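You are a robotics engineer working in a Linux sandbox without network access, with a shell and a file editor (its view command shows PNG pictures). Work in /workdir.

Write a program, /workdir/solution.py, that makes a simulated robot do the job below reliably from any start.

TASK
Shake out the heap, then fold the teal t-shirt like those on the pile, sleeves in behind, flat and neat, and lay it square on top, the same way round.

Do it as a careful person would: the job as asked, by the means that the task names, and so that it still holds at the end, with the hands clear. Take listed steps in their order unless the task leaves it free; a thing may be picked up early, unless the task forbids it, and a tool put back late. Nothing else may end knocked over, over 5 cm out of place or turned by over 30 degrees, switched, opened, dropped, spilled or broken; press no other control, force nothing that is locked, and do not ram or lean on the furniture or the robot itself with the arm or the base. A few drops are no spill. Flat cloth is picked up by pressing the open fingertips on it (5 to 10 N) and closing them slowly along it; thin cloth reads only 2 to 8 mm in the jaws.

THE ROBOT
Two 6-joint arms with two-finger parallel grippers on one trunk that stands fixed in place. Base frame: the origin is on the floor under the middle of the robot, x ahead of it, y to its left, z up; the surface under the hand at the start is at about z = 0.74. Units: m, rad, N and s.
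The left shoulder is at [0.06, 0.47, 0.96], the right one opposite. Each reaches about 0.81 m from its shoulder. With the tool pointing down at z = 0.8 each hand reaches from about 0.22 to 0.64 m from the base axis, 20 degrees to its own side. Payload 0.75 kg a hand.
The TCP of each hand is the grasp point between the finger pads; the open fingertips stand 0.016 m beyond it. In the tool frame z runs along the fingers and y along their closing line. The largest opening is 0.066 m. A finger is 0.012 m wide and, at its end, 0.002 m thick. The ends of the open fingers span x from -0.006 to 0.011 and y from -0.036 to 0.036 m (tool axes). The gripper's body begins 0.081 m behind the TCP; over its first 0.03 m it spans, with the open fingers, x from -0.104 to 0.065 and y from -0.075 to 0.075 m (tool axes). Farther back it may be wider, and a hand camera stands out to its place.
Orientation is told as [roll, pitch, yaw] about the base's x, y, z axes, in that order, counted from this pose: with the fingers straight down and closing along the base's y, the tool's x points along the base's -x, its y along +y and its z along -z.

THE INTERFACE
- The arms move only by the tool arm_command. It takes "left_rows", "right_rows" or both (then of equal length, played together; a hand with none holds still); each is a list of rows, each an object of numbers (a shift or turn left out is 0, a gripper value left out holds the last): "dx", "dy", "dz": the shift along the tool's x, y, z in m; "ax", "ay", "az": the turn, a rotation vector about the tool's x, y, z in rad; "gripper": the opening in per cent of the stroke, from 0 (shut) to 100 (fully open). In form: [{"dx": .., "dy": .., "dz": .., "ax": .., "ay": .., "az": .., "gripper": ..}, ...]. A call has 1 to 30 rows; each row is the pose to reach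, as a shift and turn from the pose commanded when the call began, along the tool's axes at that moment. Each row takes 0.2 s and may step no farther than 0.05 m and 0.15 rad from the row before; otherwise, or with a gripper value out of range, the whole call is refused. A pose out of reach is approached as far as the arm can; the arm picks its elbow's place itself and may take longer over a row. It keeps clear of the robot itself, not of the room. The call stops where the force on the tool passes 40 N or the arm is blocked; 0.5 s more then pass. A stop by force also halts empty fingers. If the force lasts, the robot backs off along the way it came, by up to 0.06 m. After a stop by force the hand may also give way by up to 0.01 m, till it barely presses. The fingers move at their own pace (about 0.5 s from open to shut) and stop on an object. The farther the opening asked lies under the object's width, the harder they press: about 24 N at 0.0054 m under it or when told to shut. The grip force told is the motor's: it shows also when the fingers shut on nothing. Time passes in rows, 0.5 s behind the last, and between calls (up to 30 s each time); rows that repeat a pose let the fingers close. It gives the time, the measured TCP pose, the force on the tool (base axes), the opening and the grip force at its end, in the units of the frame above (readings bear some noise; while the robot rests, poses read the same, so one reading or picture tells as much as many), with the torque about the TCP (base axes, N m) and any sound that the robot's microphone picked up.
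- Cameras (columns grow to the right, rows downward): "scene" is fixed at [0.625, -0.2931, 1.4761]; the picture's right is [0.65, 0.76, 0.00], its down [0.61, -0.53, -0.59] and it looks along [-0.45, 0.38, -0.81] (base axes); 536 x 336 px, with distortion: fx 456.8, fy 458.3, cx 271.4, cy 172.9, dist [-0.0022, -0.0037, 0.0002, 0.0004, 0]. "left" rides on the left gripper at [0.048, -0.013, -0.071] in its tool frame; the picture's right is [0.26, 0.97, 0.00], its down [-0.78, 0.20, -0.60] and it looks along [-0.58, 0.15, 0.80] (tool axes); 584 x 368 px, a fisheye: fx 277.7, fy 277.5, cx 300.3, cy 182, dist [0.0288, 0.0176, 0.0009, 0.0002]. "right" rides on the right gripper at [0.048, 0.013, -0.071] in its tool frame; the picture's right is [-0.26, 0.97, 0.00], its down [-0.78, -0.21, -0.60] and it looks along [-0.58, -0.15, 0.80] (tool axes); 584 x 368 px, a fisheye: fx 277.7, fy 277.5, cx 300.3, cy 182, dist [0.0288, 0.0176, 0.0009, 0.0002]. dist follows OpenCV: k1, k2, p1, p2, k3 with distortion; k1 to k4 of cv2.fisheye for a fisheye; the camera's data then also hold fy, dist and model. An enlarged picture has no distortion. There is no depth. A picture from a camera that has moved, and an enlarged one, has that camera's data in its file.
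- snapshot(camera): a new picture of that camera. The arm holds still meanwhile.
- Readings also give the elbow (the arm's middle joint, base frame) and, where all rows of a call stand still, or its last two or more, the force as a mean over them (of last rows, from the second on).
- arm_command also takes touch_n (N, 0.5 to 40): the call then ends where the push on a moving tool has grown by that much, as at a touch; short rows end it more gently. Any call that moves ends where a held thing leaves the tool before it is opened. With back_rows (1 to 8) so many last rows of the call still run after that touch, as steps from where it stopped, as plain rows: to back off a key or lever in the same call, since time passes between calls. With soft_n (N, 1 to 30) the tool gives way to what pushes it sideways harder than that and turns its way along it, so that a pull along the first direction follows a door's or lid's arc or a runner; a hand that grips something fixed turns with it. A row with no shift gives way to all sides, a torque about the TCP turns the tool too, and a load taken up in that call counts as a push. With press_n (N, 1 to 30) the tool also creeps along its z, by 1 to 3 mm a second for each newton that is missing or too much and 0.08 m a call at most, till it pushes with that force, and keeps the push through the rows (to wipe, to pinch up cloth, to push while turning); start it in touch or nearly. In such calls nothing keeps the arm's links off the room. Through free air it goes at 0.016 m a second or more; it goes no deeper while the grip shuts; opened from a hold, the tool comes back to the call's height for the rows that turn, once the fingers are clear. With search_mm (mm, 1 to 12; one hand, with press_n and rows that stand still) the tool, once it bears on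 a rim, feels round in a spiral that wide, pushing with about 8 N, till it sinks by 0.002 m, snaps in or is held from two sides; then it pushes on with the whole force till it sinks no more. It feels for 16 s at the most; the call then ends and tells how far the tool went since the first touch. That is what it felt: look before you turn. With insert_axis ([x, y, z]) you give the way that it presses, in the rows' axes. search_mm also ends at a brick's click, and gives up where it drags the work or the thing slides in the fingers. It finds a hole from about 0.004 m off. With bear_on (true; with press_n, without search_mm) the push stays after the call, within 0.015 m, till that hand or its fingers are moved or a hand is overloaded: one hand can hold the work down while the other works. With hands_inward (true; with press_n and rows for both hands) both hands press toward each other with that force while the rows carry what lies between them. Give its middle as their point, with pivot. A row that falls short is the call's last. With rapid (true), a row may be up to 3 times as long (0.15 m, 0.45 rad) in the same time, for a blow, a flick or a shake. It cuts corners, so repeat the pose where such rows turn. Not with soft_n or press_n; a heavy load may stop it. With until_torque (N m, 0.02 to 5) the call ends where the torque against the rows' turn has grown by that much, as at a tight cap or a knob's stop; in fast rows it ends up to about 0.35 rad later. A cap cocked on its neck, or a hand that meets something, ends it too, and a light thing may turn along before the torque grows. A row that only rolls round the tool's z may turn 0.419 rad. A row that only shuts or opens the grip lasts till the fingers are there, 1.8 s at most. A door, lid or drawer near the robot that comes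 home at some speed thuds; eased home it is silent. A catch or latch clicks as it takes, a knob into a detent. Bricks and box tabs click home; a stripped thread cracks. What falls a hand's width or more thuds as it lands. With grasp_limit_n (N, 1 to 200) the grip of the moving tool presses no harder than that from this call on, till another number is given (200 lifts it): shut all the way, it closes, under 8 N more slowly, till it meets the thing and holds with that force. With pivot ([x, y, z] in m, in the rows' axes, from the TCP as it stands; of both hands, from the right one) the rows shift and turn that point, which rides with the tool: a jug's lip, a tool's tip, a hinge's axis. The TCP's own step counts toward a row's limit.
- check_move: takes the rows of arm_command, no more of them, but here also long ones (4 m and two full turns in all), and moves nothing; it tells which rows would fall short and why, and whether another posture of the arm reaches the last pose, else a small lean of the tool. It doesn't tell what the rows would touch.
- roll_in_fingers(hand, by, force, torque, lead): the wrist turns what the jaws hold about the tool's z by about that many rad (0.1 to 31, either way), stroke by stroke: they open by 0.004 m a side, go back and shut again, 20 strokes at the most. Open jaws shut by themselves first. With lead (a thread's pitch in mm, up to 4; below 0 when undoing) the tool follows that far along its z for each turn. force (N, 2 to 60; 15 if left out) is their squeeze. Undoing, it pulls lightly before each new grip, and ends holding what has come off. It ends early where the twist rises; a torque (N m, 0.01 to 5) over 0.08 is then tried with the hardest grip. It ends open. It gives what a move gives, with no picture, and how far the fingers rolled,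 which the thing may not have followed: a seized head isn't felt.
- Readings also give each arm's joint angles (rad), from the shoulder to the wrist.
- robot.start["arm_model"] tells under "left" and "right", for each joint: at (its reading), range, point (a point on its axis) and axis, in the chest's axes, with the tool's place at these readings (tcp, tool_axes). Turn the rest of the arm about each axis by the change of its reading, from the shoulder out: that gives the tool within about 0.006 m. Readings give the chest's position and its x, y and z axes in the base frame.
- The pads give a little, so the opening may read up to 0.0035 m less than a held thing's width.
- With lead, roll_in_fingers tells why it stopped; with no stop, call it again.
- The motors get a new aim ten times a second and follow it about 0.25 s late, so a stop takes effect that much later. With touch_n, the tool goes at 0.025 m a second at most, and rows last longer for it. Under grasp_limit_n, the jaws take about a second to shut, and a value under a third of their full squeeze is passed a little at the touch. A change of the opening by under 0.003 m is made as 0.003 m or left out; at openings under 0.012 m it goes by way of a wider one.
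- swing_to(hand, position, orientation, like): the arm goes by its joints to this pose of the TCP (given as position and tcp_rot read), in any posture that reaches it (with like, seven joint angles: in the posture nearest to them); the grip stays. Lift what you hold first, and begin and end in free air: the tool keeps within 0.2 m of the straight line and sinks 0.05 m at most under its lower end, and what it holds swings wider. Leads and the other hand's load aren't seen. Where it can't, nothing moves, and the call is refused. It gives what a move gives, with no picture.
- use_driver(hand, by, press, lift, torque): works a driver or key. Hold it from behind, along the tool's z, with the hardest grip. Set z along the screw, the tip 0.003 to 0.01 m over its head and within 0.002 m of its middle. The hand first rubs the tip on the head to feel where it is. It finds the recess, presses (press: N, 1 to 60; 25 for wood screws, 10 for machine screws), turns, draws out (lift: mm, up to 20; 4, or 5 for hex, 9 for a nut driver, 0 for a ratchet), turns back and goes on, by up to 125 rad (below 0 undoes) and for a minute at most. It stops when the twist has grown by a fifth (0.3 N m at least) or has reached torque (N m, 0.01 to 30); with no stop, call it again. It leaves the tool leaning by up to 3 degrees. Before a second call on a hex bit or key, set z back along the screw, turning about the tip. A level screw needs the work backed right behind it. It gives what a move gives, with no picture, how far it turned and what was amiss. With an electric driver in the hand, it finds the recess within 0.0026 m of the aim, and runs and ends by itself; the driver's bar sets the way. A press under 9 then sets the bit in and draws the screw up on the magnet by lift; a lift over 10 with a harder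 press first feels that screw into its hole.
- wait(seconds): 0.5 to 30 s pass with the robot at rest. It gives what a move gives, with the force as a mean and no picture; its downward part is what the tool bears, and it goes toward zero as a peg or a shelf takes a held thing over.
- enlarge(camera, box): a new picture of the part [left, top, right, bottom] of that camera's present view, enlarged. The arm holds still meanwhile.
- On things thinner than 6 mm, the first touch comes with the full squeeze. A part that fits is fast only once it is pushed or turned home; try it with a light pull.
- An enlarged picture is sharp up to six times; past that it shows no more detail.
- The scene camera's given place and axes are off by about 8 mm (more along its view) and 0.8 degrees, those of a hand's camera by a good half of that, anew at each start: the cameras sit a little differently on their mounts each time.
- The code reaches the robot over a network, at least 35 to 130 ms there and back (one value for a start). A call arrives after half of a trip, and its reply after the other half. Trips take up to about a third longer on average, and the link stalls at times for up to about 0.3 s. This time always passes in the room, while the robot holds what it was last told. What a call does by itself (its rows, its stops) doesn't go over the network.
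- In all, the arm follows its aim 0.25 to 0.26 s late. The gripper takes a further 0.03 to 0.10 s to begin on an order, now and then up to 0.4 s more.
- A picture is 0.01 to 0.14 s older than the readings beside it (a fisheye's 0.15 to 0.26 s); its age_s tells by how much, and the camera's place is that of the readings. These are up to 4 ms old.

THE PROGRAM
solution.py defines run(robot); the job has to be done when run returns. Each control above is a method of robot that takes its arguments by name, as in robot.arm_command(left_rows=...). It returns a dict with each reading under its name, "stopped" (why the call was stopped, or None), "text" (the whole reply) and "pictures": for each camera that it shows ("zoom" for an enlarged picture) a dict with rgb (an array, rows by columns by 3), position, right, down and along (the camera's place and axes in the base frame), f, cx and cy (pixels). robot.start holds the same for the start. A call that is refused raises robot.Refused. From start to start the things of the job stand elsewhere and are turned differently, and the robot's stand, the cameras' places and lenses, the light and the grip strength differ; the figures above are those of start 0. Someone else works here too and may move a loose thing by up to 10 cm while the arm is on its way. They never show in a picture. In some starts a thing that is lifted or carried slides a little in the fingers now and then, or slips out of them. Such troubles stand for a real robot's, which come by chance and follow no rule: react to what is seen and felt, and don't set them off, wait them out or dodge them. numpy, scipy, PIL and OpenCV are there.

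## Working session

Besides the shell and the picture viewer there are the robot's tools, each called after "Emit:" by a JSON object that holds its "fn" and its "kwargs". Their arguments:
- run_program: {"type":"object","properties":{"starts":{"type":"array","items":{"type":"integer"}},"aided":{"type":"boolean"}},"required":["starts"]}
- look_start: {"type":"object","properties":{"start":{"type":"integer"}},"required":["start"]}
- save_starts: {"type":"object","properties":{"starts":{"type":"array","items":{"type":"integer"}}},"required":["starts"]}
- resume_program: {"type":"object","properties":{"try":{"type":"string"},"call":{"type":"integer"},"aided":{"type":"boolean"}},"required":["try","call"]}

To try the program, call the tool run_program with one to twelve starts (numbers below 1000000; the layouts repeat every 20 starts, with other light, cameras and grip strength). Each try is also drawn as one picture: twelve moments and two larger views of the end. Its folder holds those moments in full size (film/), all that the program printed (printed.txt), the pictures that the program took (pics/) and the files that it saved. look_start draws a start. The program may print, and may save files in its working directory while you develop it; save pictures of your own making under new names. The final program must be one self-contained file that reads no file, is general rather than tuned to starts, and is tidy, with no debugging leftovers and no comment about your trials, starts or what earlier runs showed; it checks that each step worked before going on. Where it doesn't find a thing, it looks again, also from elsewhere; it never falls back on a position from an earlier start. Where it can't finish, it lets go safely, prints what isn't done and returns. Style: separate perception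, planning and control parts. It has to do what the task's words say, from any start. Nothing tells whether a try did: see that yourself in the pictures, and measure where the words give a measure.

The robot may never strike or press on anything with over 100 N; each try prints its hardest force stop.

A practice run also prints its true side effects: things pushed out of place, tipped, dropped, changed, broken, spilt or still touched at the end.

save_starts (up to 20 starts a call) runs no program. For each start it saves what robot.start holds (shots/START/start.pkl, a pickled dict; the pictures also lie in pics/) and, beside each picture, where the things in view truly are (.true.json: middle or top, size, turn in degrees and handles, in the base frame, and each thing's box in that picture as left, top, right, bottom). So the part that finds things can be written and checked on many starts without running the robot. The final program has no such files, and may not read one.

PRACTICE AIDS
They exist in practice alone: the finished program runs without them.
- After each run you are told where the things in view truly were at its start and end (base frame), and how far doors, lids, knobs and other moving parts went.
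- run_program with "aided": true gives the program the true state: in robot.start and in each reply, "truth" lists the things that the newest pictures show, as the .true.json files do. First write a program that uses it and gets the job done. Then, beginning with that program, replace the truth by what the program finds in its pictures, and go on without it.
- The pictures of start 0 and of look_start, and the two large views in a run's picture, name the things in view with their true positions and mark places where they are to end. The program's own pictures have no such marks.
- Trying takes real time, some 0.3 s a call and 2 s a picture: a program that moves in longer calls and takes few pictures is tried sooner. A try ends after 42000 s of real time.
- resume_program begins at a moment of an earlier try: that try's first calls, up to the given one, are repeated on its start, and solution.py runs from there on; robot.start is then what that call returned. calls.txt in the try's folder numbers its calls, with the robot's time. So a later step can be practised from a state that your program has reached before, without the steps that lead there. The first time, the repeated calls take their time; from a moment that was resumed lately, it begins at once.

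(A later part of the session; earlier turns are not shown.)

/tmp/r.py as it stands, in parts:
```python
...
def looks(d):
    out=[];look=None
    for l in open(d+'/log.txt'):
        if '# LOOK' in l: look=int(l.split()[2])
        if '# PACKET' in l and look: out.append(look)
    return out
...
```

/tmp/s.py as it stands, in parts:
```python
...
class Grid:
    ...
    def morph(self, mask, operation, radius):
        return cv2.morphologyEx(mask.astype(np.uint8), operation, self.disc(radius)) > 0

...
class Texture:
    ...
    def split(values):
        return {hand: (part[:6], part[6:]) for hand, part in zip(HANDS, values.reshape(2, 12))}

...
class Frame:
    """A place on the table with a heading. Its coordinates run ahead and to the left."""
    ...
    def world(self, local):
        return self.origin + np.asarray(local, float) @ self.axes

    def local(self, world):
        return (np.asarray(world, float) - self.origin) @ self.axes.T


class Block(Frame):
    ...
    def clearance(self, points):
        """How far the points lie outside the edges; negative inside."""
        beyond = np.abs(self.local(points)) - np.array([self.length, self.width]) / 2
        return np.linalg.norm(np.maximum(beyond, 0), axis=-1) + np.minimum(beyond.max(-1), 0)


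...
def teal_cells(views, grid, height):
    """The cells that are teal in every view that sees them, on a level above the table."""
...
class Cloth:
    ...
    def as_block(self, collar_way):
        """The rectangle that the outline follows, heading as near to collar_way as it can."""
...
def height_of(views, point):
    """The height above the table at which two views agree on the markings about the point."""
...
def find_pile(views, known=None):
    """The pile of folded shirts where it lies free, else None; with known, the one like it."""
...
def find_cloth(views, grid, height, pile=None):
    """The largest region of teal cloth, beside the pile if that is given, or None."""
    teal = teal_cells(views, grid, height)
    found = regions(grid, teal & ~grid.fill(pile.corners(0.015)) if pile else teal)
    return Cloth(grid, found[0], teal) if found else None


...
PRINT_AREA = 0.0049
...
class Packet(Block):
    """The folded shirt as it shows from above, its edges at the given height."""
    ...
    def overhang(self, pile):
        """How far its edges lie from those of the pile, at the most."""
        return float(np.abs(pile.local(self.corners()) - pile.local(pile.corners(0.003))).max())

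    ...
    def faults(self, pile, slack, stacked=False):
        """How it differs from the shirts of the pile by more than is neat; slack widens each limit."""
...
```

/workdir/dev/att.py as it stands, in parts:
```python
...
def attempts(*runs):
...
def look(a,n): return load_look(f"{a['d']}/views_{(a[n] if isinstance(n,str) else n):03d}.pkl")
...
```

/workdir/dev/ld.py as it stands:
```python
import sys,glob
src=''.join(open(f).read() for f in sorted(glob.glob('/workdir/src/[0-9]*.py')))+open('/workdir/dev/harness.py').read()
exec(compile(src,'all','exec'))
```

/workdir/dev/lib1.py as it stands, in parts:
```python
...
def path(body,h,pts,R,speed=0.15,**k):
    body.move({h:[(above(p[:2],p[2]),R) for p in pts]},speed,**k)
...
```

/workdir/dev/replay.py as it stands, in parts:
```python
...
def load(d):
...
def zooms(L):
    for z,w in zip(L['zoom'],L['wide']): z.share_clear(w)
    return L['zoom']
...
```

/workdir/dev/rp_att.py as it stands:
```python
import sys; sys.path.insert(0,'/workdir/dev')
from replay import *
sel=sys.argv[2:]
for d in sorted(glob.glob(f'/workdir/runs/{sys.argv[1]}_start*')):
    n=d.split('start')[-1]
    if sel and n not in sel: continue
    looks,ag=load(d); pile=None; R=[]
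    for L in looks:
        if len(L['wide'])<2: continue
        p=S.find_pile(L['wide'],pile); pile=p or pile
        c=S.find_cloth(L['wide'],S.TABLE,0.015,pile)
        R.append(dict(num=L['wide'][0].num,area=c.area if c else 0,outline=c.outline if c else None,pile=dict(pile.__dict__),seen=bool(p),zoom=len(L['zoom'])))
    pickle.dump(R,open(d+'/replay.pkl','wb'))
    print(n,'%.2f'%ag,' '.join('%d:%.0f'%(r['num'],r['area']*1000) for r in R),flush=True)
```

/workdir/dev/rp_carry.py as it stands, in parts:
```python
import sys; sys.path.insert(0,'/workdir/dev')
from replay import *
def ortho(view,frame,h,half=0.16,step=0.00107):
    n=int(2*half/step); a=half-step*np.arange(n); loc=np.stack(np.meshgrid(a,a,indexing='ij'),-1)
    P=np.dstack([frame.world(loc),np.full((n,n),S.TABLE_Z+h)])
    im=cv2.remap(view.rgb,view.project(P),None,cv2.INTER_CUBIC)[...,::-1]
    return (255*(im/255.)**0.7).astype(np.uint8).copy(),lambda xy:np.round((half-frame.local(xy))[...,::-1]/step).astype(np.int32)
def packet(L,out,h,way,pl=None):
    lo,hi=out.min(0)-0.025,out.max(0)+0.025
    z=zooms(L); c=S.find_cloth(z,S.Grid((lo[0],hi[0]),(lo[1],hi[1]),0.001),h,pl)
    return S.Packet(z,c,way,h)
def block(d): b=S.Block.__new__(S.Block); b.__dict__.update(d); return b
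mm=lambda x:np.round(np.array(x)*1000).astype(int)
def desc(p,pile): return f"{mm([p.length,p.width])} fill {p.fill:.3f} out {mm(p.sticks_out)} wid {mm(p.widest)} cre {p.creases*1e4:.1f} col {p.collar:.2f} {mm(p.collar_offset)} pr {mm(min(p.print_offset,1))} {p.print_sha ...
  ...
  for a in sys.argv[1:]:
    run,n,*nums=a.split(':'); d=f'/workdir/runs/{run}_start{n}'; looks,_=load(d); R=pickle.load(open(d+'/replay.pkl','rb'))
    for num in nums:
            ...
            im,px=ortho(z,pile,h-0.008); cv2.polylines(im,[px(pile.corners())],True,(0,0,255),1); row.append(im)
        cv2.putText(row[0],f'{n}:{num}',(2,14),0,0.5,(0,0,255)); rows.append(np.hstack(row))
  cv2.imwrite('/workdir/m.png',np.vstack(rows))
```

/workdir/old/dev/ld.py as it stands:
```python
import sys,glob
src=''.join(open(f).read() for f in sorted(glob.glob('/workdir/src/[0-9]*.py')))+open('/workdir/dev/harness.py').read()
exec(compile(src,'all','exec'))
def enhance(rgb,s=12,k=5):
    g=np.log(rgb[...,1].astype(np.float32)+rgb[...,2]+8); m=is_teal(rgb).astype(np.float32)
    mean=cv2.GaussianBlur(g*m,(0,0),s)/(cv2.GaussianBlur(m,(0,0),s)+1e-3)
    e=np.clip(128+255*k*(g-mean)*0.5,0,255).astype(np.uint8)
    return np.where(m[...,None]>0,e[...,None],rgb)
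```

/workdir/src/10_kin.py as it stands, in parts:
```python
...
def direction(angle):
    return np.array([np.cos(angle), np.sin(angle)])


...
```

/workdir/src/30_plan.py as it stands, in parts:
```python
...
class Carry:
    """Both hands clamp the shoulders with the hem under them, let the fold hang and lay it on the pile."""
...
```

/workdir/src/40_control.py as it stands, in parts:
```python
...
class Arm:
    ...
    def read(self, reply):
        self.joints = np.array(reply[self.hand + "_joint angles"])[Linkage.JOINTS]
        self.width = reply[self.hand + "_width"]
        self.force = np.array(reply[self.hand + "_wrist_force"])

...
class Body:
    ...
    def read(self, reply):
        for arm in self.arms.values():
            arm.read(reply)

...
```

```bash
cd /workdir && grep -n -B3 -A28 '# CLAMP' runs/060_start101/log.txt | cut -c1-230 | head -40; python3 - <<'EOF'
exec(open('/workdir/dev/att.py').read())
for a in attempts('060','061'):
    if not a['piles']: continue
    V,c,p,t0,x=look(a,'last_packet'); pk=Packet(V,c,np.array([1.,0]),0.02); ca=Carry(pk,p)
    tip=pk.world(ca.held['left'])-0.052*direction(pk.angle+ca.toward['left'])
    print(a['name'],'room',mm(p.clearance(c.outline).min()),'finger',mm(p.clearance(tip)),mm(p.local(tip)))
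EOF
python3 - <<'EOF'
import sys; sys.path.insert(0,'/workdir/dev')
from rp_carry import *
for n,nums in ((166,(355,687)),(179,(357,664)),(178,(389,721))):
    d=f'/workdir/runs/064_start{n}'; looks,_=load(d); R=pickle.load(open(d+'/replay.pkl','rb'))
    for num in nums:
        k=[r['num'] for r in R].index(int(num)); p=block(R[k-1]['pile'])
        pk=packet(looks[k-1],R[k-1]['outline'],0.02,np.array([1.,0]),p); ca=S.Carry(pk,p)
        tip=pk.world(ca.held['left'])-0.052*S.direction(pk.angle+ca.toward['left'])
        print(n,num,mm(pk.origin),'room',mm(p.clearance(pk.cloth.outline).min()),'finger',mm(p.clearance(tip)),mm(p.local(tip)))
        if (n,num)==(166,355):
            cv2.imwrite('/workdir/m.png',np.hstack([ortho(z,p,0.04,0.17,0.0005)[0] for z in zooms(looks[k])]))
EOF
```

```text
401-314 enlarge t=453.4 real=1 camera=right box=[282, 130, 390, 220] 5.21 times; it has an f, cx and cy of its own
402-  # LOOK 314 area 0.038 pile [0.468, 0.197, 4.804, 0.21, 0.174, 0.036] truth [0.28, 0.775, [0.637, -0.031, 0.747]] [([0.464, 0.192], -86.0), ([0.476, 0.201], -86.0)] rss 218
403-  # PACKET [0.537, -0.031, 6.555, 0.228, 0.172] fill 0.968 out 0.003 print 0.009 collar [0.505, 0.016] crease 0.4 share 0.876 wmax 0.177 overhang 0.241
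404:  # CLAMP [-1.3, 1.116, 0.154] [[0.04, 0.049], [0.04, -0.048]] True
405-315 arm_command t=456.1 real=2 rapid=True | l n=7 [0.5605, 0.066, 0.8572] F=[0.3, -0.5, 0.8] w=0.0549 | r n=7 [0.5691, -0.1278, 0.8336] F=[-0.1, 0.2, 0.1] w=0.0546 
406-316 arm_command t=457.3 real=3  | l n=3 [0.5661, 0.0591, 0.7891] F=[-2.8, 0.1, 5.7] w=0.054 | r n=3 [0.5679, -0.1274, 0.7692] F=[-8.0, -5.7, 11.9] w=0.054 
407-317 arm_command t=458.4 real=23  | l n=3 [0.5827, 0.0351, 0.7869] F=[-5.3, 2.7, 1.0] w=0.0549 | r n=3 [0.5799, -0.099, 0.7739] F=[-3.9, -2.1, 1.9] w=0.0546 
408-318 arm_command t=460.2 real=45  | l n=6 [0.586, 0.0362, 0.7731] F=[-4.9, 3.9, 1.7] w=0.0084 | r n=6 [0.5836, -0.0983, 0.7602] F=[-3.3, -2.3, 2.5] w=0.0051 
409-  # clamped True [0.0084, 0.0051]
410-319 arm_command t=462.8 real=59  | l n=10 [0.4867, 0.0369, 0.9796] F=[3.2, -3.4, -1.9] w=0.0081 | r n=10 [0.4903, -0.1113, 0.9649] F=[3.7, 3.4, -0.7] w=0.0048 
411-320 arm_command t=465.8 real=52  | l n=12 [0.3766, 0.2601, 0.9863] F=[2.5, -1.8, -0.7] w=0.0081 | r n=12 [0.3852, 0.1136, 0.9628] F=[-3.0, -2.6, -1.4] w=0.0048 
412-321 arm_command t=468.9 real=53  | l n=13 [0.517, 0.2717, 0.8302] F=[-2.7, -1.1, 1.9] w=0.0081 | r n=13 [0.5091, 0.1229, 0.8095] F=[0.9, 1.1, 1.2] w=0.0048 
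413-322 arm_command t=471.2 real=14  | l n=8 [0.4861, 0.347, 0.8981] F=[2.3, -0.1, -1.3] w=0.0351 | r n=8 [0.467, 0.0548, 0.8743] F=[3.6, 2.9, -2.0] w=0.0348 
414-323 arm_command t=473.2 real=1 rapid=True | l n=7 [0.4951, 0.2546, 0.8657] F=[-2.4, 1.9, 0.4] w=0.0261 | r n=7 [0.2905, -0.4617, 1.1334] F=[0.8, 0.2, 1.9] w=0.0348 
415-324 arm_command t=474.1 real=6  | l n=2 [0.5001, 0.2547, 0.8131] F=[0.0, -0.1, 4.6] w=0.0261 
416-325 arm_command t=475.7 real=20  | l n=5 [0.5019, 0.2041, 0.8127] F=[0.1, 0.1, 4.2] w=0.0261 
417-326 arm_command t=477.5 real=24  | l n=6 [0.5073, 0.1506, 0.8086] F=[-0.9, 0.0, 4.6] w=0.0261 
418-327 arm_command t=479.1 real=22  | l n=5 [0.4729, 0.15, 0.8103] F=[0.3, -0.2, 2.4] w=0.0261 
419-328 arm_command t=480.9 real=25  | l n=6 [0.4702, 0.2023, 0.8106] F=[-1.0, -0.1, 5.0] w=0.0261 
420-329 arm_command t=482.5 real=26  | l n=5 [0.4643, 0.2534, 0.81] F=[-1.0, 1.5, 8.5] w=0.0258 
421-330 arm_command t=484.0 real=26  | l n=5 [0.4326, 0.2491, 0.8086] F=[-0.6, 0.9, 4.8] w=0.0261 
422-331 arm_command t=485.6 real=21  | l n=5 [0.4362, 0.1989, 0.8081] F=[-2.4, 1.7, 6.8] w=0.0261 
423-332 arm_command t=487.1 real=21  | l n=5 [0.4434, 0.144, 0.8085] F=[-1.5, 0.0, 5.3] w=0.0264 
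424-333 arm_command t=488.7 real=21  | l n=5 [0.4078, 0.1426, 0.8087] F=[-2.3, 0.4, 6.1] w=0.0261 
425-334 arm_command t=490.3 real=18  | l n=5 [0.4029, 0.1968, 0.8085] F=[-0.6, -0.2, 2.8] w=0.0261 
426-335 arm_command t=491.8 real=20  | l n=5 [0.3993, 0.2478, 0.8069] F=[-2.0, 1.6, 6.8] w=0.0258 
427-336 arm_command t=492.8 real=14  | l n=2 [0.3989, 0.2476, 0.858] F=[0.0, 0.2, -1.3] w=0.0261 
428-337 arm_command t=495.2 real=2 rapid=True | l n=9 [0.2697, 0.2148, 1.4131] F=[0.1, 0.5, -1.5] w=0.066 | r n=9 [0.2626, -0.2195, 1.3727] F=[-0.6, -2.0, -2.9] w=0.0657 
429-338 snapshot t=495.2 real=1 camera=left 
430-339 snapshot t=495.2 real=1 camera=right 
431-340 enlarge t=495.2 real=1 camera=left box=[195, 202, 360, 358] 2.99 times; it has an f, cx and cy of its own
432-341 enlarge t=495.2 real=1 camera=right box=[228, 48, 373, 155] 3.66 times; it has an f, cx and cy of its own
100/0 room  107 finger  103   51 -190
101/0 room   58 finger   47   73 -134
102/1 room   42 finger   42  147  -84
103/0 room  127 finger  116   19 -203
105/0 room   59 finger   57   71 -144
110/1 room   95 finger  132   61 -218
119/1 room   63 finger   57  139 -132
93/0 room  122 finger  111  175 -174
96/0 room  105 finger   98  178 -151
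97/1 room   67 finger   55  111 -142
120/0 room   99 finger   86   42 -173
121/1 room   61 finger   51   55 -138
122/1 room   57 finger   47  106 -134
123/0 room  112 finger  114   45 -200
123/1 room   98 finger  120   35 -207
124/0 room   88 finger  100   79 -188
125/0 room   61 finger   59   89 -145
126/0 room   77 finger   65  121 -150
130/0 room   92 finger  116   67 -202
131/0 room   78 finger   87   84 -174
137/0 room   54 finger   60  150 -125
138/0 room   76 finger  102   87 -189
139/0 room   56 finger   44   95 -131
166 355 [514 -46] room 47 finger 47 [  66 -133]
166 687 [535 -45] room 47 finger 48 [  60 -134]
179 357 [522 -40] room 56 finger 54 [  54 -140]
179 664 [527 -42] room 38 finger 34 [  47 -120]
178 389 [521 -59] room 91 finger 125 [  82 -211]
178 721 [520 -58] room 109 finger 120 [  61 -207]
```

View /workdir/m.png

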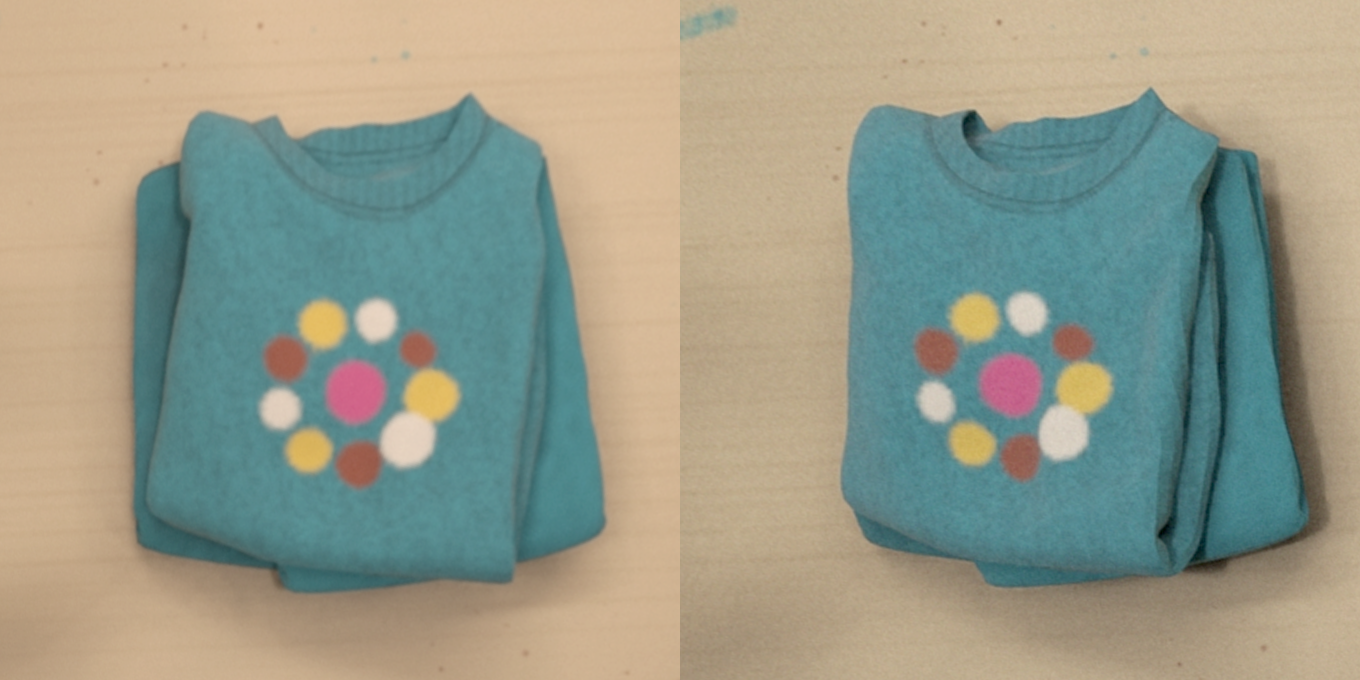

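```bash
cd /workdir && (python3 dev/rp_att.py 062 147 148 149 > /tmp/a.txt 2>&1 & python3 dev/rp_att.py 062 150 152 153 154 > /tmp/b.txt 2>&1; wait)
cat > dev/rp_rej.py <<'EOF'
import sys; sys.path.insert(0,'/workdir/dev')
from rp_carry import *
T=[]
for a in sys.argv[1:]:
    run,n,*nums=a.split(':'); d=f'/workdir/runs/{run}_start{n}'; looks,_=load(d); R=pickle.load(open(d+'/replay.pkl','rb'))
    for num in nums:
        k=[r['num'] for r in R].index(int(num)); pile=block(R[k]['pile'])
        pk=packet(looks[k],R[k]['outline'],0.02,np.array([1.,0]),pile)
        print(n,num,desc(pk,pile),pk.faults(pile,0.0))
        j=k
        while R[j]['area']<0.05: j-=1
        col=[ortho(looks[j]['zoom'][1],S.Frame(R[j]['outline'].mean(0),pk.angle),0.008,0.24,0.0024)[0],ortho(looks[j+1]['zoom'][1],pk,0.02,0.14,0.0014)[0],ortho(looks[k]['zoom'][1],pk,0.02,0.14,0.0014)[0]]
        cv2.putText(col[0],f'{n}:{num}',(2,14),0,0.5,(0,0,255)); T.append(np.vstack([c[:199,:199] for c in col]))
T+=[T[0]*0]*(-len(T)%8)
cv2.imwrite('/workdir/m.png',np.vstack([np.hstack(T[i:i+8]) for i in range(0,len(T),8)]))
EOF
python3 dev/rp_rej.py 062:147:296 062:148:309 062:149:421:711:972 062:150:729 062:152:294 062:153:286 062:154:317:565 064:160:276 064:165:366 064:171:335 064:177:285 064:166:979 064:169:448
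```

```text
147 296 [221 179] fill 0.906 out 6 wid 188 cre 0.9 col 0.43 14 pr 8 0.90 op 141 oh 332 ['it is not square']
148 309 [228 178] fill 0.907 out 9 wid 190 cre 1.2 col 0.49 1 pr 5 0.88 op 140 oh 367 ['it is not square']
149 421 [207 188] fill 0.843 out 3 wid 193 cre 9.5 col 0.32 6 pr 7 0.73 op 123 oh 377 ['it is not smooth', 'it is not square', 'its collar does not show on top']
149 711 [221 167] fill 0.906 out 5 wid 173 cre 12.2 col 0.35 24 pr 4 0.90 op 119 oh 333 ['it is not smooth', 'it is not square', 'its collar does not show on top', 'its front is off the middle']
149 972 [218 156] fill 0.955 out 8 wid 166 cre 0.8 col 0.60 2 pr 2 0.92 op 127 oh 356 ["it is not of the pile's size"]
150 729 [225 188] fill 0.969 out 8 wid 204 cre 0.2 col 0.49 2 pr 4 0.96 op 135 oh 326 ['a part of it sticks out']
152 294 [218 163] fill 0.969 out 6 wid 171 cre 0.3 col 0.60 5 pr 12 0.90 op 139 oh 355 []
153 286 [219 187] fill 0.961 out 7 wid 201 cre 0.4 col 0.61 2 pr 6 0.98 op 137 oh 354 ['a part of it sticks out']
154 317 [223 178] fill 0.965 out 8 wid 193 cre 0.2 col 0.42 10 pr 9 0.99 op 137 oh 362 []
154 565 [241 180] fill 0.964 out 6 wid 190 cre 0.0 col 0.56 1 pr 5 0.98 op 134 oh 344 ["it is not of the pile's size"]
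160 276 [227 158] fill 0.973 out 5 wid 166 cre 0.0 col 0.44 16 pr 19 0.94 op 132 oh 372 ["it is not of the pile's size", 'its front is off the middle']
165 366 [226 183] fill 0.942 out 11 wid 200 cre 0.2 col 0.62 20 pr 3 1.02 op 129 oh 345 ['its front is off the middle']
171 335 [232 198] fill 0.927 out 6 wid 211 cre 0.2 col 0.63 11 pr 8 0.91 op 141 oh 373 ["it is not of the pile's size", 'a part of it sticks out']
177 285 [213 176] fill 0.949 out 4 wid 183 cre 1.2 col 0.64 17 pr 8 0.95 op 144 oh 378 []
166 979 [233 185] fill 0.951 out 10 wid 206 cre 0.1 col 0.69 1 pr 6 0.98 op 135 oh 343 ['a part of it sticks out']
169 448 [231 167] fill 0.968 out 4 wid 174 cre 1.1 col 0.49 5 pr 9 0.93 op 137 oh 320 []
```

View /workdir/m.png

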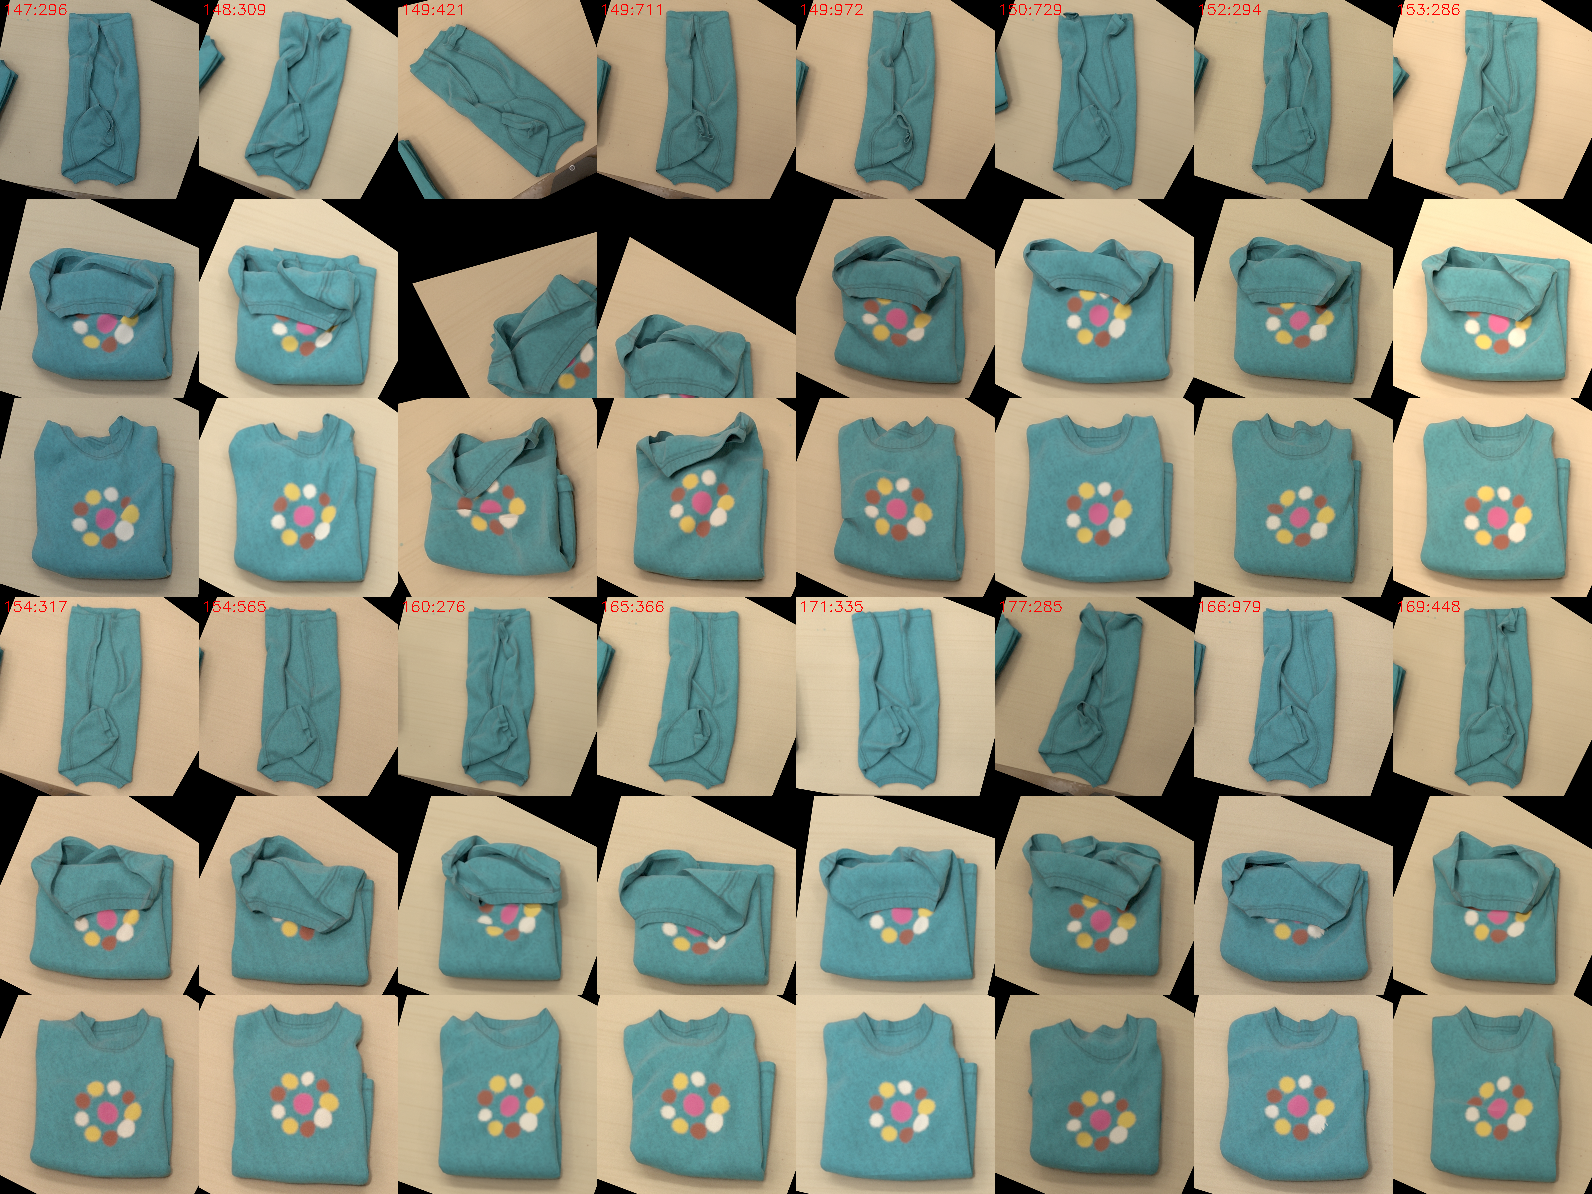

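```bash
cd /workdir && cat dev/need4.py; python3 - <<'EOF'
exec(open('/workdir/dev/att.py').read())
import os
rows=[]
for r in ('051','052','053','054','055','057','060','061'):
    try: A=attempts(r)
    except Exception as e: print(r,'skip'); continue
    for a in A:
        if not a['piles']: continue
        V,c,p,t,x=look(a,a['piles'][0]); pk=Packet(V,c,p.axes[0],x['height'])
        rows.append((t['top_z'],f"{r} {a['name']:6s} top {t['top_z']} cz {t['centre'][2]} open {t['lies_open']} share {pk.print_share:.2f} fill {pk.fill:.3f} cre {pk.creases*1e4:.1f} size {mm([pk.length,pk.width])} oh {mm(pk.overhang(p))} h {mm(height_of(V,c.printed.mean(0))-p.height) if len(c.printed) else 0} hem {mm(p.local(np.array(t['own_corners'])[:2,:2]))} {pk.faults(p,0.0025,True)}"))
for _,s in sorted(rows): print(s)
EOF
```

```text
exec(open('/workdir/dev/mock.py').read().split('if __name__')[0])
import re
n=0; pulls={}
for f in sorted(glob.glob('/workdir/runs/060_start*/log.txt')):
    for l in open(f):
        if '# LAY' in l:
            m=re.match(r"\s*# LAY (\w+) (\{.*\}) (\[.*?\]) ",l); pts={h:np.array(v) for h,v in eval(m[2]).items()}; a=eval(m[3])
            lay=Lay(m[1],pts,a[3:5],a[1],int(a[2])); n+=1
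            trial(f.split('/')[-2][-4:]+m[1],lambda H:(H.take(lay,np.array([0.45,-0.1])),H.lay_out(lay)))
            lay.span=SPANS[lay.hold]
            pulls.setdefault((m[1],lay.lead),[]).append([max(np.linalg.norm(LINKAGE[h].ease(*P[h])[0]-P[h][0]) for h in HANDS) for P in lay.descent()+[{h:(above(p,0),ax) for h,(p,ax) in lay.landing().items()}]])
print(n)
for k,v in pulls.items(): print(k,len(v),np.mean(v,0),np.max(v,0))
for i,pile in enumerate(PILES):
    site=choose_site(pile); sh=fake_shirt(Frame(site.origin-[0.005,0],site.angle),False); m=sh.cloth.centre; w=[]
    for plan in (plan_trail,plan_sleeve,plan_flank):
        for side in SIDES:
            r=plan(sh.cloth,sh.flat,side,pile); trial(plan.__name__,lambda H:H.roll(r,m)); w.append(max(np.linalg.norm(LINKAGE[r.hand].ease(*P)[0]-P[0]) for P in r.over()+r.off()))
    S_=[plan_pull(poly_cloth(sh.flat.world(TRAILED)),sh.flat,side,pile) for side in SIDES]
    trial('pull',lambda H:H.pull(S_,m)); print(i,np.round(w,3)[4:],'aside',round(sh.flat.local(S_[0].end)[1]-0.217,3),end=' | ')
054 skip
055 skip
052 50/1   top 0.781 cz 0.756 open 0.29 share 1.04 fill 0.968 cre 0.4 size  197  153 oh   17 h   -4 hem   64 -273   45 -352 ["it is not of the pile's size"]
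057 89/0   top 0.81 cz 0.792 open 0.3 share 0.97 fill 0.964 cre 0.9 size  222  179 oh    3 h   20 hem   72    5   43  -22 []
060 96/0   top 0.81 cz 0.793 open 0.29 share 0.99 fill 0.957 cre 0.7 size  223  180 oh   15 h   26 hem   57   -3   53  -31 ['a part of it sticks out']
061 120/0  top 0.81 cz 0.794 open 0.27 share 1.01 fill 0.961 cre 0.2 size  222  179 oh    8 h   26 hem   68  -14   54  -28 []
061 124/0  top 0.81 cz 0.793 open 0.29 share 0.97 fill 0.939 cre 0.3 size  223  180 oh    9 h   20 hem   49   -3   41  -32 []
057 86/0   top 0.811 cz 0.794 open 0.28 share 1.02 fill 0.964 cre 0.5 size  215  177 oh    8 h   18 hem   57   16   34  -32 []
057 91/0   top 0.811 cz 0.793 open 0.3 share 1.00 fill 0.973 cre 0.2 size  220  190 oh   21 h   22 hem   60    9   63  -28 ['it does not lie square on the pile']
057 87/1   top 0.812 cz 0.794 open 0.27 share 0.98 fill 0.982 cre 3.2 size  207  182 oh   14 h   26 hem   78   -5   58   -9 []
061 123/0  top 0.812 cz 0.793 open 0.29 share 1.00 fill 0.919 cre 2.7 size  225  184 oh    9 h   24 hem   59    4   47  -29 []
061 138/0  top 0.812 cz 0.793 open 0.29 share 1.00 fill 0.956 cre 0.2 size  223  180 oh   12 h   24 hem   72   22   54  -11 []
057 88/0   top 0.813 cz 0.793 open 0.31 share 0.92 fill 0.960 cre 0.0 size  229  188 oh   20 h   20 hem   34   41   27  -15 []
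057 98/1   top 0.813 cz 0.793 open 0.28 share 0.98 fill 0.956 cre 0.0 size  216  184 oh   14 h   24 hem   77   15   80  -26 []
060 100/0  top 0.813 cz 0.793 open 0.31 share 0.95 fill 0.968 cre 0.1 size  231  188 oh    8 h   24 hem   45    5   39  -28 []
060 101/0  top 0.813 cz 0.793 open 0.29 share 0.97 fill 0.956 cre 1.0 size  225  184 oh    9 h   22 hem   40   16   35    2 []
061 139/0  top 0.813 cz 0.793 open 0.29 share 0.95 fill 0.960 cre 1.0 size  219  182 oh    7 h   26 hem   57  -13   47  -26 []
060 102/1  top 0.814 cz 0.795 open 0.27 share 1.00 fill 0.944 cre 0.8 size  231  173 oh   14 h   30 hem   34    1   28   -4 []
060 103/0  top 0.814 cz 0.793 open 0.3 share 0.99 fill 0.975 cre 0.2 size  216  185 oh    8 h   24 hem   77    5   50  -33 []
060 105/0  top 0.814 cz 0.793 open 0.3 share 0.94 fill 0.961 cre 0.7 size  219  186 oh    8 h   20 hem   55    5   51  -48 []
061 131/0  top 0.814 cz 0.793 open 0.29 share 0.96 fill 0.983 cre 1.0 size  224  173 oh    8 h   24 hem   40  -20   37  -45 []
057 90/0   top 0.815 cz 0.795 open 0.31 share 0.92 fill 0.927 cre 0.2 size  223  199 oh   30 h   28 hem  -22 -105   41  -44 ["it is not of the pile's size", 'a part of it sticks out', 'it does not lie square on the pile']
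060 97/1   top 0.815 cz 0.792 open 0.3 share 1.00 fill 0.970 cre 0.2 size  222  188 oh    9 h   24 hem   42   10   43  -39 []
061 121/1  top 0.815 cz 0.794 open 0.28 share 0.95 fill 0.967 cre 0.6 size  226  180 oh    6 h   24 hem   47    1   42  -18 []
061 122/1  top 0.815 cz 0.793 open 0.29 share 1.01 fill 0.969 cre 0.5 size  222  183 oh    5 h   22 hem   43   -1   35  -30 []
061 130/0  top 0.815 cz 0.794 open 0.27 share 0.99 fill 0.939 cre 0.1 size  223  174 oh   12 h   22 hem   54   16   54  -21 []
061 137/0  top 0.816 cz 0.793 open 0.29 share 0.95 fill 0.971 cre 0.3 size  212  183 oh    6 h   16 hem   55   21   58  -38 []
060 110/1  top 0.817 cz 0.793 open 0.28 share 1.00 fill 0.919 cre 0.2 size  227  185 oh   18 h   24 hem   53   16   61   -4 []
060 93/0   top 0.817 cz 0.792 open 0.31 share 0.94 fill 0.951 cre 0.5 size  226  186 oh   13 h   20 hem   34   25   28  -24 []
061 123/1  top 0.817 cz 0.793 open 0.29 share 0.83 fill 0.951 cre 4.9 size  245  163 oh   23 h   28 hem -101 -100   38  -23 ["it is not of the pile's size", 'it is not smooth', 'a part of it sticks out', 'it does not lie square on the pile']
061 126/0  top 0.817 cz 0.793 open 0.29 share 0.97 fill 0.953 cre 0.9 size  219  188 oh    5 h   22 hem   51   15   41  -39 []
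057 85/0   top 0.818 cz 0.793 open 0.3 share 1.03 fill 0.957 cre 2.6 size  217  193 oh   15 h   24 hem   51   34   23    6 ['a part of it sticks out', 'its front is off the middle']
060 119/1  top 0.819 cz 0.795 open 0.29 share 0.84 fill 0.972 cre 1.4 size  223  174 oh   16 h   28 hem  -43  -93   23  -43 []
061 125/0  top 0.819 cz 0.795 open 0.29 share 0.92 fill 0.956 cre 0.7 size  217  186 oh   15 h   34 hem    1  -86   54  -33 []
052 58/0   top 0.82 cz 0.796 open 0.31 share 0.99 fill 0.950 cre 0.1 size  225  192 oh   15 h   32 hem   59   36   38  -42 []
057 84/0   top 0.82 cz 0.794 open 0.29 share 0.99 fill 0.967 cre 1.4 size  226  180 oh   16 h   26 hem   31   23   19  -21 []
057 99/1   top 0.82 cz 0.793 open 0.27 share 0.80 fill 0.922 cre 8.5 size  230  184 oh   29 h   26 hem    8  -88   68  -41 ['it is not smooth', 'it does not lie square on the pile']
052 57/0   top 0.821 cz 0.796 open 0.29 share 0.99 fill 0.941 cre 0.2 size  220  191 oh    8 h   28 hem   71   21   55  -36 ['a part of it sticks out']
052 49/1   top 0.822 cz 0.796 open 0.3 share 0.99 fill 0.962 cre 0.2 size  225  195 oh   12 h   34 hem   37   -4   51  -28 ['a part of it sticks out']
051 47/0   top 0.823 cz 0.797 open 0.33 share 1.00 fill 0.939 cre 0.2 size  233  204 oh   27 h   36 hem   50   56   29 -111 ["it is not of the pile's size", 'a part of it sticks out', 'it does not lie square on the pile']
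052 48/1   top 0.824 cz 0.798 open 0.28 share 1.03 fill 0.961 cre 2.0 size  220  189 oh    8 h   36 hem   47    5   79  -16 ['a part of it sticks out', 'its front is off the middle']
052 48/0   top 0.825 cz 0.798 open 0.3 share 0.93 fill 0.949 cre 0.8 size  218  200 oh   21 h   30 hem   68   11   47  -82 ["it is not of the pile's size", 'a part of it sticks out', 'it does not lie square on the pile']
052 52/1   top 0.825 cz 0.801 open 0.27 share 0.90 fill 0.987 cre 0.2 size  219  175 oh   24 h   42 hem  -31 -109   56  -39 ['a part of it sticks out', 'it does not lie square on the pile']
052 53/1   top 0.825 cz 0.797 open 0.3 share 1.04 fill 0.963 cre 0.7 size  219  193 oh   11 h   32 hem   45    2   64  -62 ['a part of it sticks out']
052 59/0   top 0.826 cz 0.798 open 0.27 share 1.01 fill 0.954 cre 0.8 size  214  193 oh   13 h   34 hem   57   23   54  -20 []
052 53/0   top 0.827 cz 0.799 open 0.27 share 1.06 fill 0.960 cre 0.3 size  212  180 oh    7 h   38 hem   54   12   52  -38 []
053 64/0   top 0.827 cz 0.799 open 0.28 share 1.00 fill 0.954 cre 0.1 size  229  182 oh   16 h   36 hem   23   -7   43  -35 []
053 60/0   top 0.828 cz 0.798 open 0.26 share 0.97 fill 0.941 cre 0.1 size  218  175 oh    8 h   28 hem   67   15   63  -50 []
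053 68/0   top 0.828 cz 0.8 open 0.26 share 1.03 fill 0.952 cre 0.4 size  215  183 oh   13 h   38 hem   49   -5   55  -17 []
053 71/0   top 0.83 cz 0.797 open 0.29 share 0.93 fill 0.957 cre 2.5 size  217  194 oh   12 h   28 hem   78   19   78  -57 []
052 56/1   top 0.831 cz 0.798 open 0.31 share 0.71 fill 0.932 cre 0.7 size  222  205 oh   19 h   44 hem    0  -53   30  -91 ["it is not of the pile's size", 'it is not smooth', 'a part of it sticks out']
053 65/0   top 0.831 cz 0.801 open 0.27 share 0.91 fill 0.953 cre 0.6 size  224  182 oh    6 h   46 hem   -4  -33   50  -34 []
053 69/0   top 0.831 cz 0.801 open 0.26 share 0.98 fill 0.954 cre 0.5 size  223  170 oh   17 h   40 hem   20  -71   53  -42 []
053 70/0   top 0.831 cz 0.799 open 0.25 share 0.95 fill 0.942 cre 1.4 size  220  169 oh   15 h   40 hem   49    5   53   -4 ['its collar does not show on top']
053 61/0   top 0.832 cz 0.802 open 0.26 share 1.04 fill 0.959 cre 2.6 size  221  172 oh   10 h   50 hem  -36  -81   40  -20 ['a part of it sticks out']
053 67/0   top 0.833 cz 0.801 open 0.28 share 0.98 fill 0.988 cre 0.8 size  220  178 oh    7 h   46 hem  -16  -74   23  -22 ['a part of it sticks out']
052 54/0   top 0.835 cz 0.801 open 0.28 share 0.83 fill 0.950 cre 4.7 size  218  183 oh   14 h   44 hem   56  -23   49  -25 ['it is not smooth', 'a part of it sticks out', 'its collar does not show on top']
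```

```bash
cd /workdir && cat > dev/tilt.py <<'EOF'
exec(open('/workdir/dev/att.py').read())
def feat(V,c,pk,h):
    P=[]
    for v in V:
        m=c.grid.morph(~teal_cells([v],c.grid,h)&(c.depth>0.012),cv2.MORPH_OPEN,0.002); P.append(pk.local(c.grid.xy[m]))
    return len(P[0])*1e-6/PRINT_AREA,len(P[1])*1e-6/PRINT_AREA,np.sqrt(np.linalg.det(np.cov(P[1].T))/np.linalg.det(np.cov(P[0].T)))
rows=[]
for r in ('057','060','061'):
    for a in attempts(r):
        if not a['piles']: continue
        s=''
        for n in (a['piles'][0],a['piles'][-1]):
            V,c,p,t,x=look(a,n); pk=c.as_block(p.axes[0]); f=feat(V,c,pk,x['height']); s+=' %.2f %.2f ratio %.3f |'%f
        hem=pk.local(np.array(t['own_corners'])[:2,:2]); w=[l for l in open(a['d']+'/log.txt') if 'clamped True' in l]
        rows.append((f[2],f"{r} {a['name']:6s}{s} hem {mm(hem)} {'BAD' if hem[0,1]<-0.045 else ''} {w[-1].split('True')[1].strip()}"))
for _,s in sorted(rows): print(s)
EOF
python3 dev/tilt.py > /tmp/a.txt 2>&1 &
python3 - > /tmp/b.txt 2>&1 <<'EOF'
import sys; sys.path.insert(0,'/workdir/dev')
from rp_carry import *
def feat(V,c,pk,h):
    P=[]
    for v in V:
        m=c.grid.morph(~S.teal_cells([v],c.grid,h)&(c.depth>0.012),cv2.MORPH_OPEN,0.002); P.append(pk.local(c.grid.xy[m]))
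    return len(P[0])*1e-6/S.PRINT_AREA,len(P[1])*1e-6/S.PRINT_AREA,np.sqrt(np.linalg.det(np.cov(P[1].T))/np.linalg.det(np.cov(P[0].T)))
for d in sorted(glob.glob('/workdir/runs/06[24]_start*')):
    n=d.split('start')[-1]; looks,_=load(d); home=S.find_pile(looks[0]['wide']); h=home.height+0.022
    nums={'166':(355,687),'178':(389,721),'179':(357,664)}.get(n,[looks[-1]['wide'][0].num])
    for L in looks:
        if L['wide'][0].num in nums:
            t=packet(L,S.find_cloth(L['wide'],S.TABLE,h).outline,h,home.axes[0]); print(n,'%.2f %.2f ratio %.3f'%feat(L['zoom'],t.cloth,t,h),flush=True)
EOF
wait; cat /tmp/a.txt /tmp/b.txt
```

```text
060 119/1  0.90 0.84 ratio 0.853 | 0.88 0.80 ratio 0.838 | hem  -43  -84   23  -36 BAD [0.0056, 0.007]
057 99/1   0.90 0.80 ratio 0.864 | 0.90 0.80 ratio 0.854 | hem    1  -70   67  -33 BAD [0.0061, 0.006]
061 125/0  1.01 0.92 ratio 0.903 | 0.98 0.88 ratio 0.886 | hem    0  -80   55  -30 BAD [0.0061, 0.0065]
057 90/0   0.97 0.92 ratio 0.901 | 0.98 0.94 ratio 0.905 | hem  -25  -90   43  -41 BAD [0.0054, 0.0054]
061 123/1  0.85 0.83 ratio 0.925 | 0.86 0.84 ratio 0.919 | hem -113  -94   45  -21 BAD [0.0078, 0.0063]
061 137/0  0.95 0.96 ratio 0.941 | 0.96 0.97 ratio 0.937 | hem   58   24   62  -36  [0.0071, 0.0064]
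061 139/0  0.98 0.95 ratio 0.952 | 0.98 0.96 ratio 0.951 | hem   56   -8   46  -20  [0.0078, 0.0087]
060 93/0   1.02 0.94 ratio 0.960 | 1.02 0.94 ratio 0.960 | hem   31   23   27  -26  [0.008, 0.0052]
057 88/0   0.96 0.92 ratio 0.962 | 0.96 0.93 ratio 0.963 | hem   43   38   31  -18  [0.0067, 0.0059]
060 102/1  1.16 1.00 ratio 0.961 | 1.17 1.00 ratio 0.964 | hem   31    7   25    1  [0.0086, 0.0062]
057 87/1   0.98 0.99 ratio 0.989 | 0.98 0.99 ratio 0.989 | hem   81   -2   61   -5  [0.006, 0.0085]
060 97/1   1.00 1.00 ratio 0.993 | 0.99 1.00 ratio 0.991 | hem   43   13   44  -36  [0.0054, 0.0084]
060 96/0   0.99 1.03 ratio 1.007 | 0.99 1.03 ratio 1.007 | hem   52    0   49  -29  [0.0084, 0.0072]
061 124/0  0.97 0.99 ratio 1.018 | 0.97 0.99 ratio 1.008 | hem   49  -10   41  -40  [0.0105, 0.0067]
061 138/0  1.02 1.00 ratio 1.016 | 1.03 1.00 ratio 1.009 | hem   74   17   56  -15  [0.0088, 0.0078]
061 122/1  1.01 1.02 ratio 1.010 | 1.02 1.03 ratio 1.011 | hem   42    2   35  -28  [0.0074, 0.0086]
061 123/0  1.00 1.07 ratio 1.012 | 1.01 1.08 ratio 1.013 | hem   61    1   49  -31  [0.0078, 0.0063]
057 86/0   1.02 1.02 ratio 1.009 | 1.02 1.04 ratio 1.014 | hem   58   15   36  -34  [0.0067, 0.0058]
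061 126/0  0.97 0.98 ratio 1.012 | 0.98 1.00 ratio 1.016 | hem   53   17   44  -38  [0.0067, 0.0067]
060 100/0  0.95 1.01 ratio 1.019 | 0.96 1.02 ratio 1.019 | hem   46    4   40  -29  [0.0084, 0.0062]
057 91/0   1.00 1.06 ratio 1.040 | 1.01 1.04 ratio 1.019 | hem   63   13   63  -26  [0.0059, 0.0063]
057 89/0   0.97 0.98 ratio 1.028 | 0.98 0.99 ratio 1.031 | hem   73    5   43  -23  [0.0089, 0.0066]
061 130/0  1.03 0.99 ratio 1.039 | 1.03 1.01 ratio 1.034 | hem   51   15   52  -22  [0.0088, 0.0075]
060 105/0  0.94 0.95 ratio 1.035 | 0.94 0.95 ratio 1.034 | hem   62    3   56  -50  [0.0083, 0.0069]
057 98/1   0.98 1.00 ratio 1.051 | 0.99 1.01 ratio 1.046 | hem   82    7   83  -35  [0.0099, 0.0062]
061 121/1  0.95 0.96 ratio 1.047 | 0.96 0.98 ratio 1.050 | hem   46    1   41  -18  [0.0066, 0.0066]
060 103/0  0.99 1.01 ratio 1.066 | 0.99 1.01 ratio 1.059 | hem   85    6   58  -31  [0.007, 0.007]
061 131/0  0.96 1.01 ratio 1.065 | 0.96 1.01 ratio 1.060 | hem   42  -19   39  -43  [0.0071, 0.0054]
057 85/0   1.03 1.04 ratio 1.062 | 1.05 1.06 ratio 1.061 | hem   62   37   35    9  [0.0069, 0.0046]
060 110/1  1.00 1.07 ratio 1.063 | 1.01 1.09 ratio 1.065 | hem   51    6   59  -13  [0.0112, 0.006]
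061 120/0  1.01 1.06 ratio 1.074 | 1.02 1.07 ratio 1.069 | hem   67  -18   51  -32  [0.0081, 0.0064]
060 101/0  0.97 1.10 ratio 1.092 | 0.98 1.13 ratio 1.101 | hem   41   24   36    9  [0.0084, 0.0051]
057 84/0   0.99 1.06 ratio 1.104 | 1.01 1.08 ratio 1.102 | hem   41   21   28  -22  [0.0092, 0.0057]
142 1.00 1.05 ratio 1.042
143 0.97 1.02 ratio 1.043
147 0.97 0.95 ratio 1.009
148 1.00 1.01 ratio 1.020
149 0.98 1.03 ratio 1.009
150 1.01 1.07 ratio 1.079
152 1.02 1.03 ratio 1.018
153 1.01 1.07 ratio 0.989
154 1.03 1.13 ratio 1.073
155 1.05 1.05 ratio 1.011
156 1.01 1.04 ratio 1.019
159 1.05 1.05 ratio 0.999
160 0.99 1.06 ratio 1.049
161 0.97 0.95 ratio 0.989
163 0.99 1.00 ratio 1.041
164 1.03 1.06 ratio 1.025
165 1.02 1.02 ratio 1.023
166 1.08 1.01 ratio 0.971
166 1.09 1.05 ratio 1.051
169 1.00 0.93 ratio 0.873
170 1.01 1.08 ratio 1.074
171 0.97 0.98 ratio 1.019
177 1.27 1.06 ratio 0.452
178 1.02 1.08 ratio 1.069
178 0.96 0.91 ratio 0.940
179 1.00 1.04 ratio 1.047
179 1.03 1.03 ratio 1.013
```

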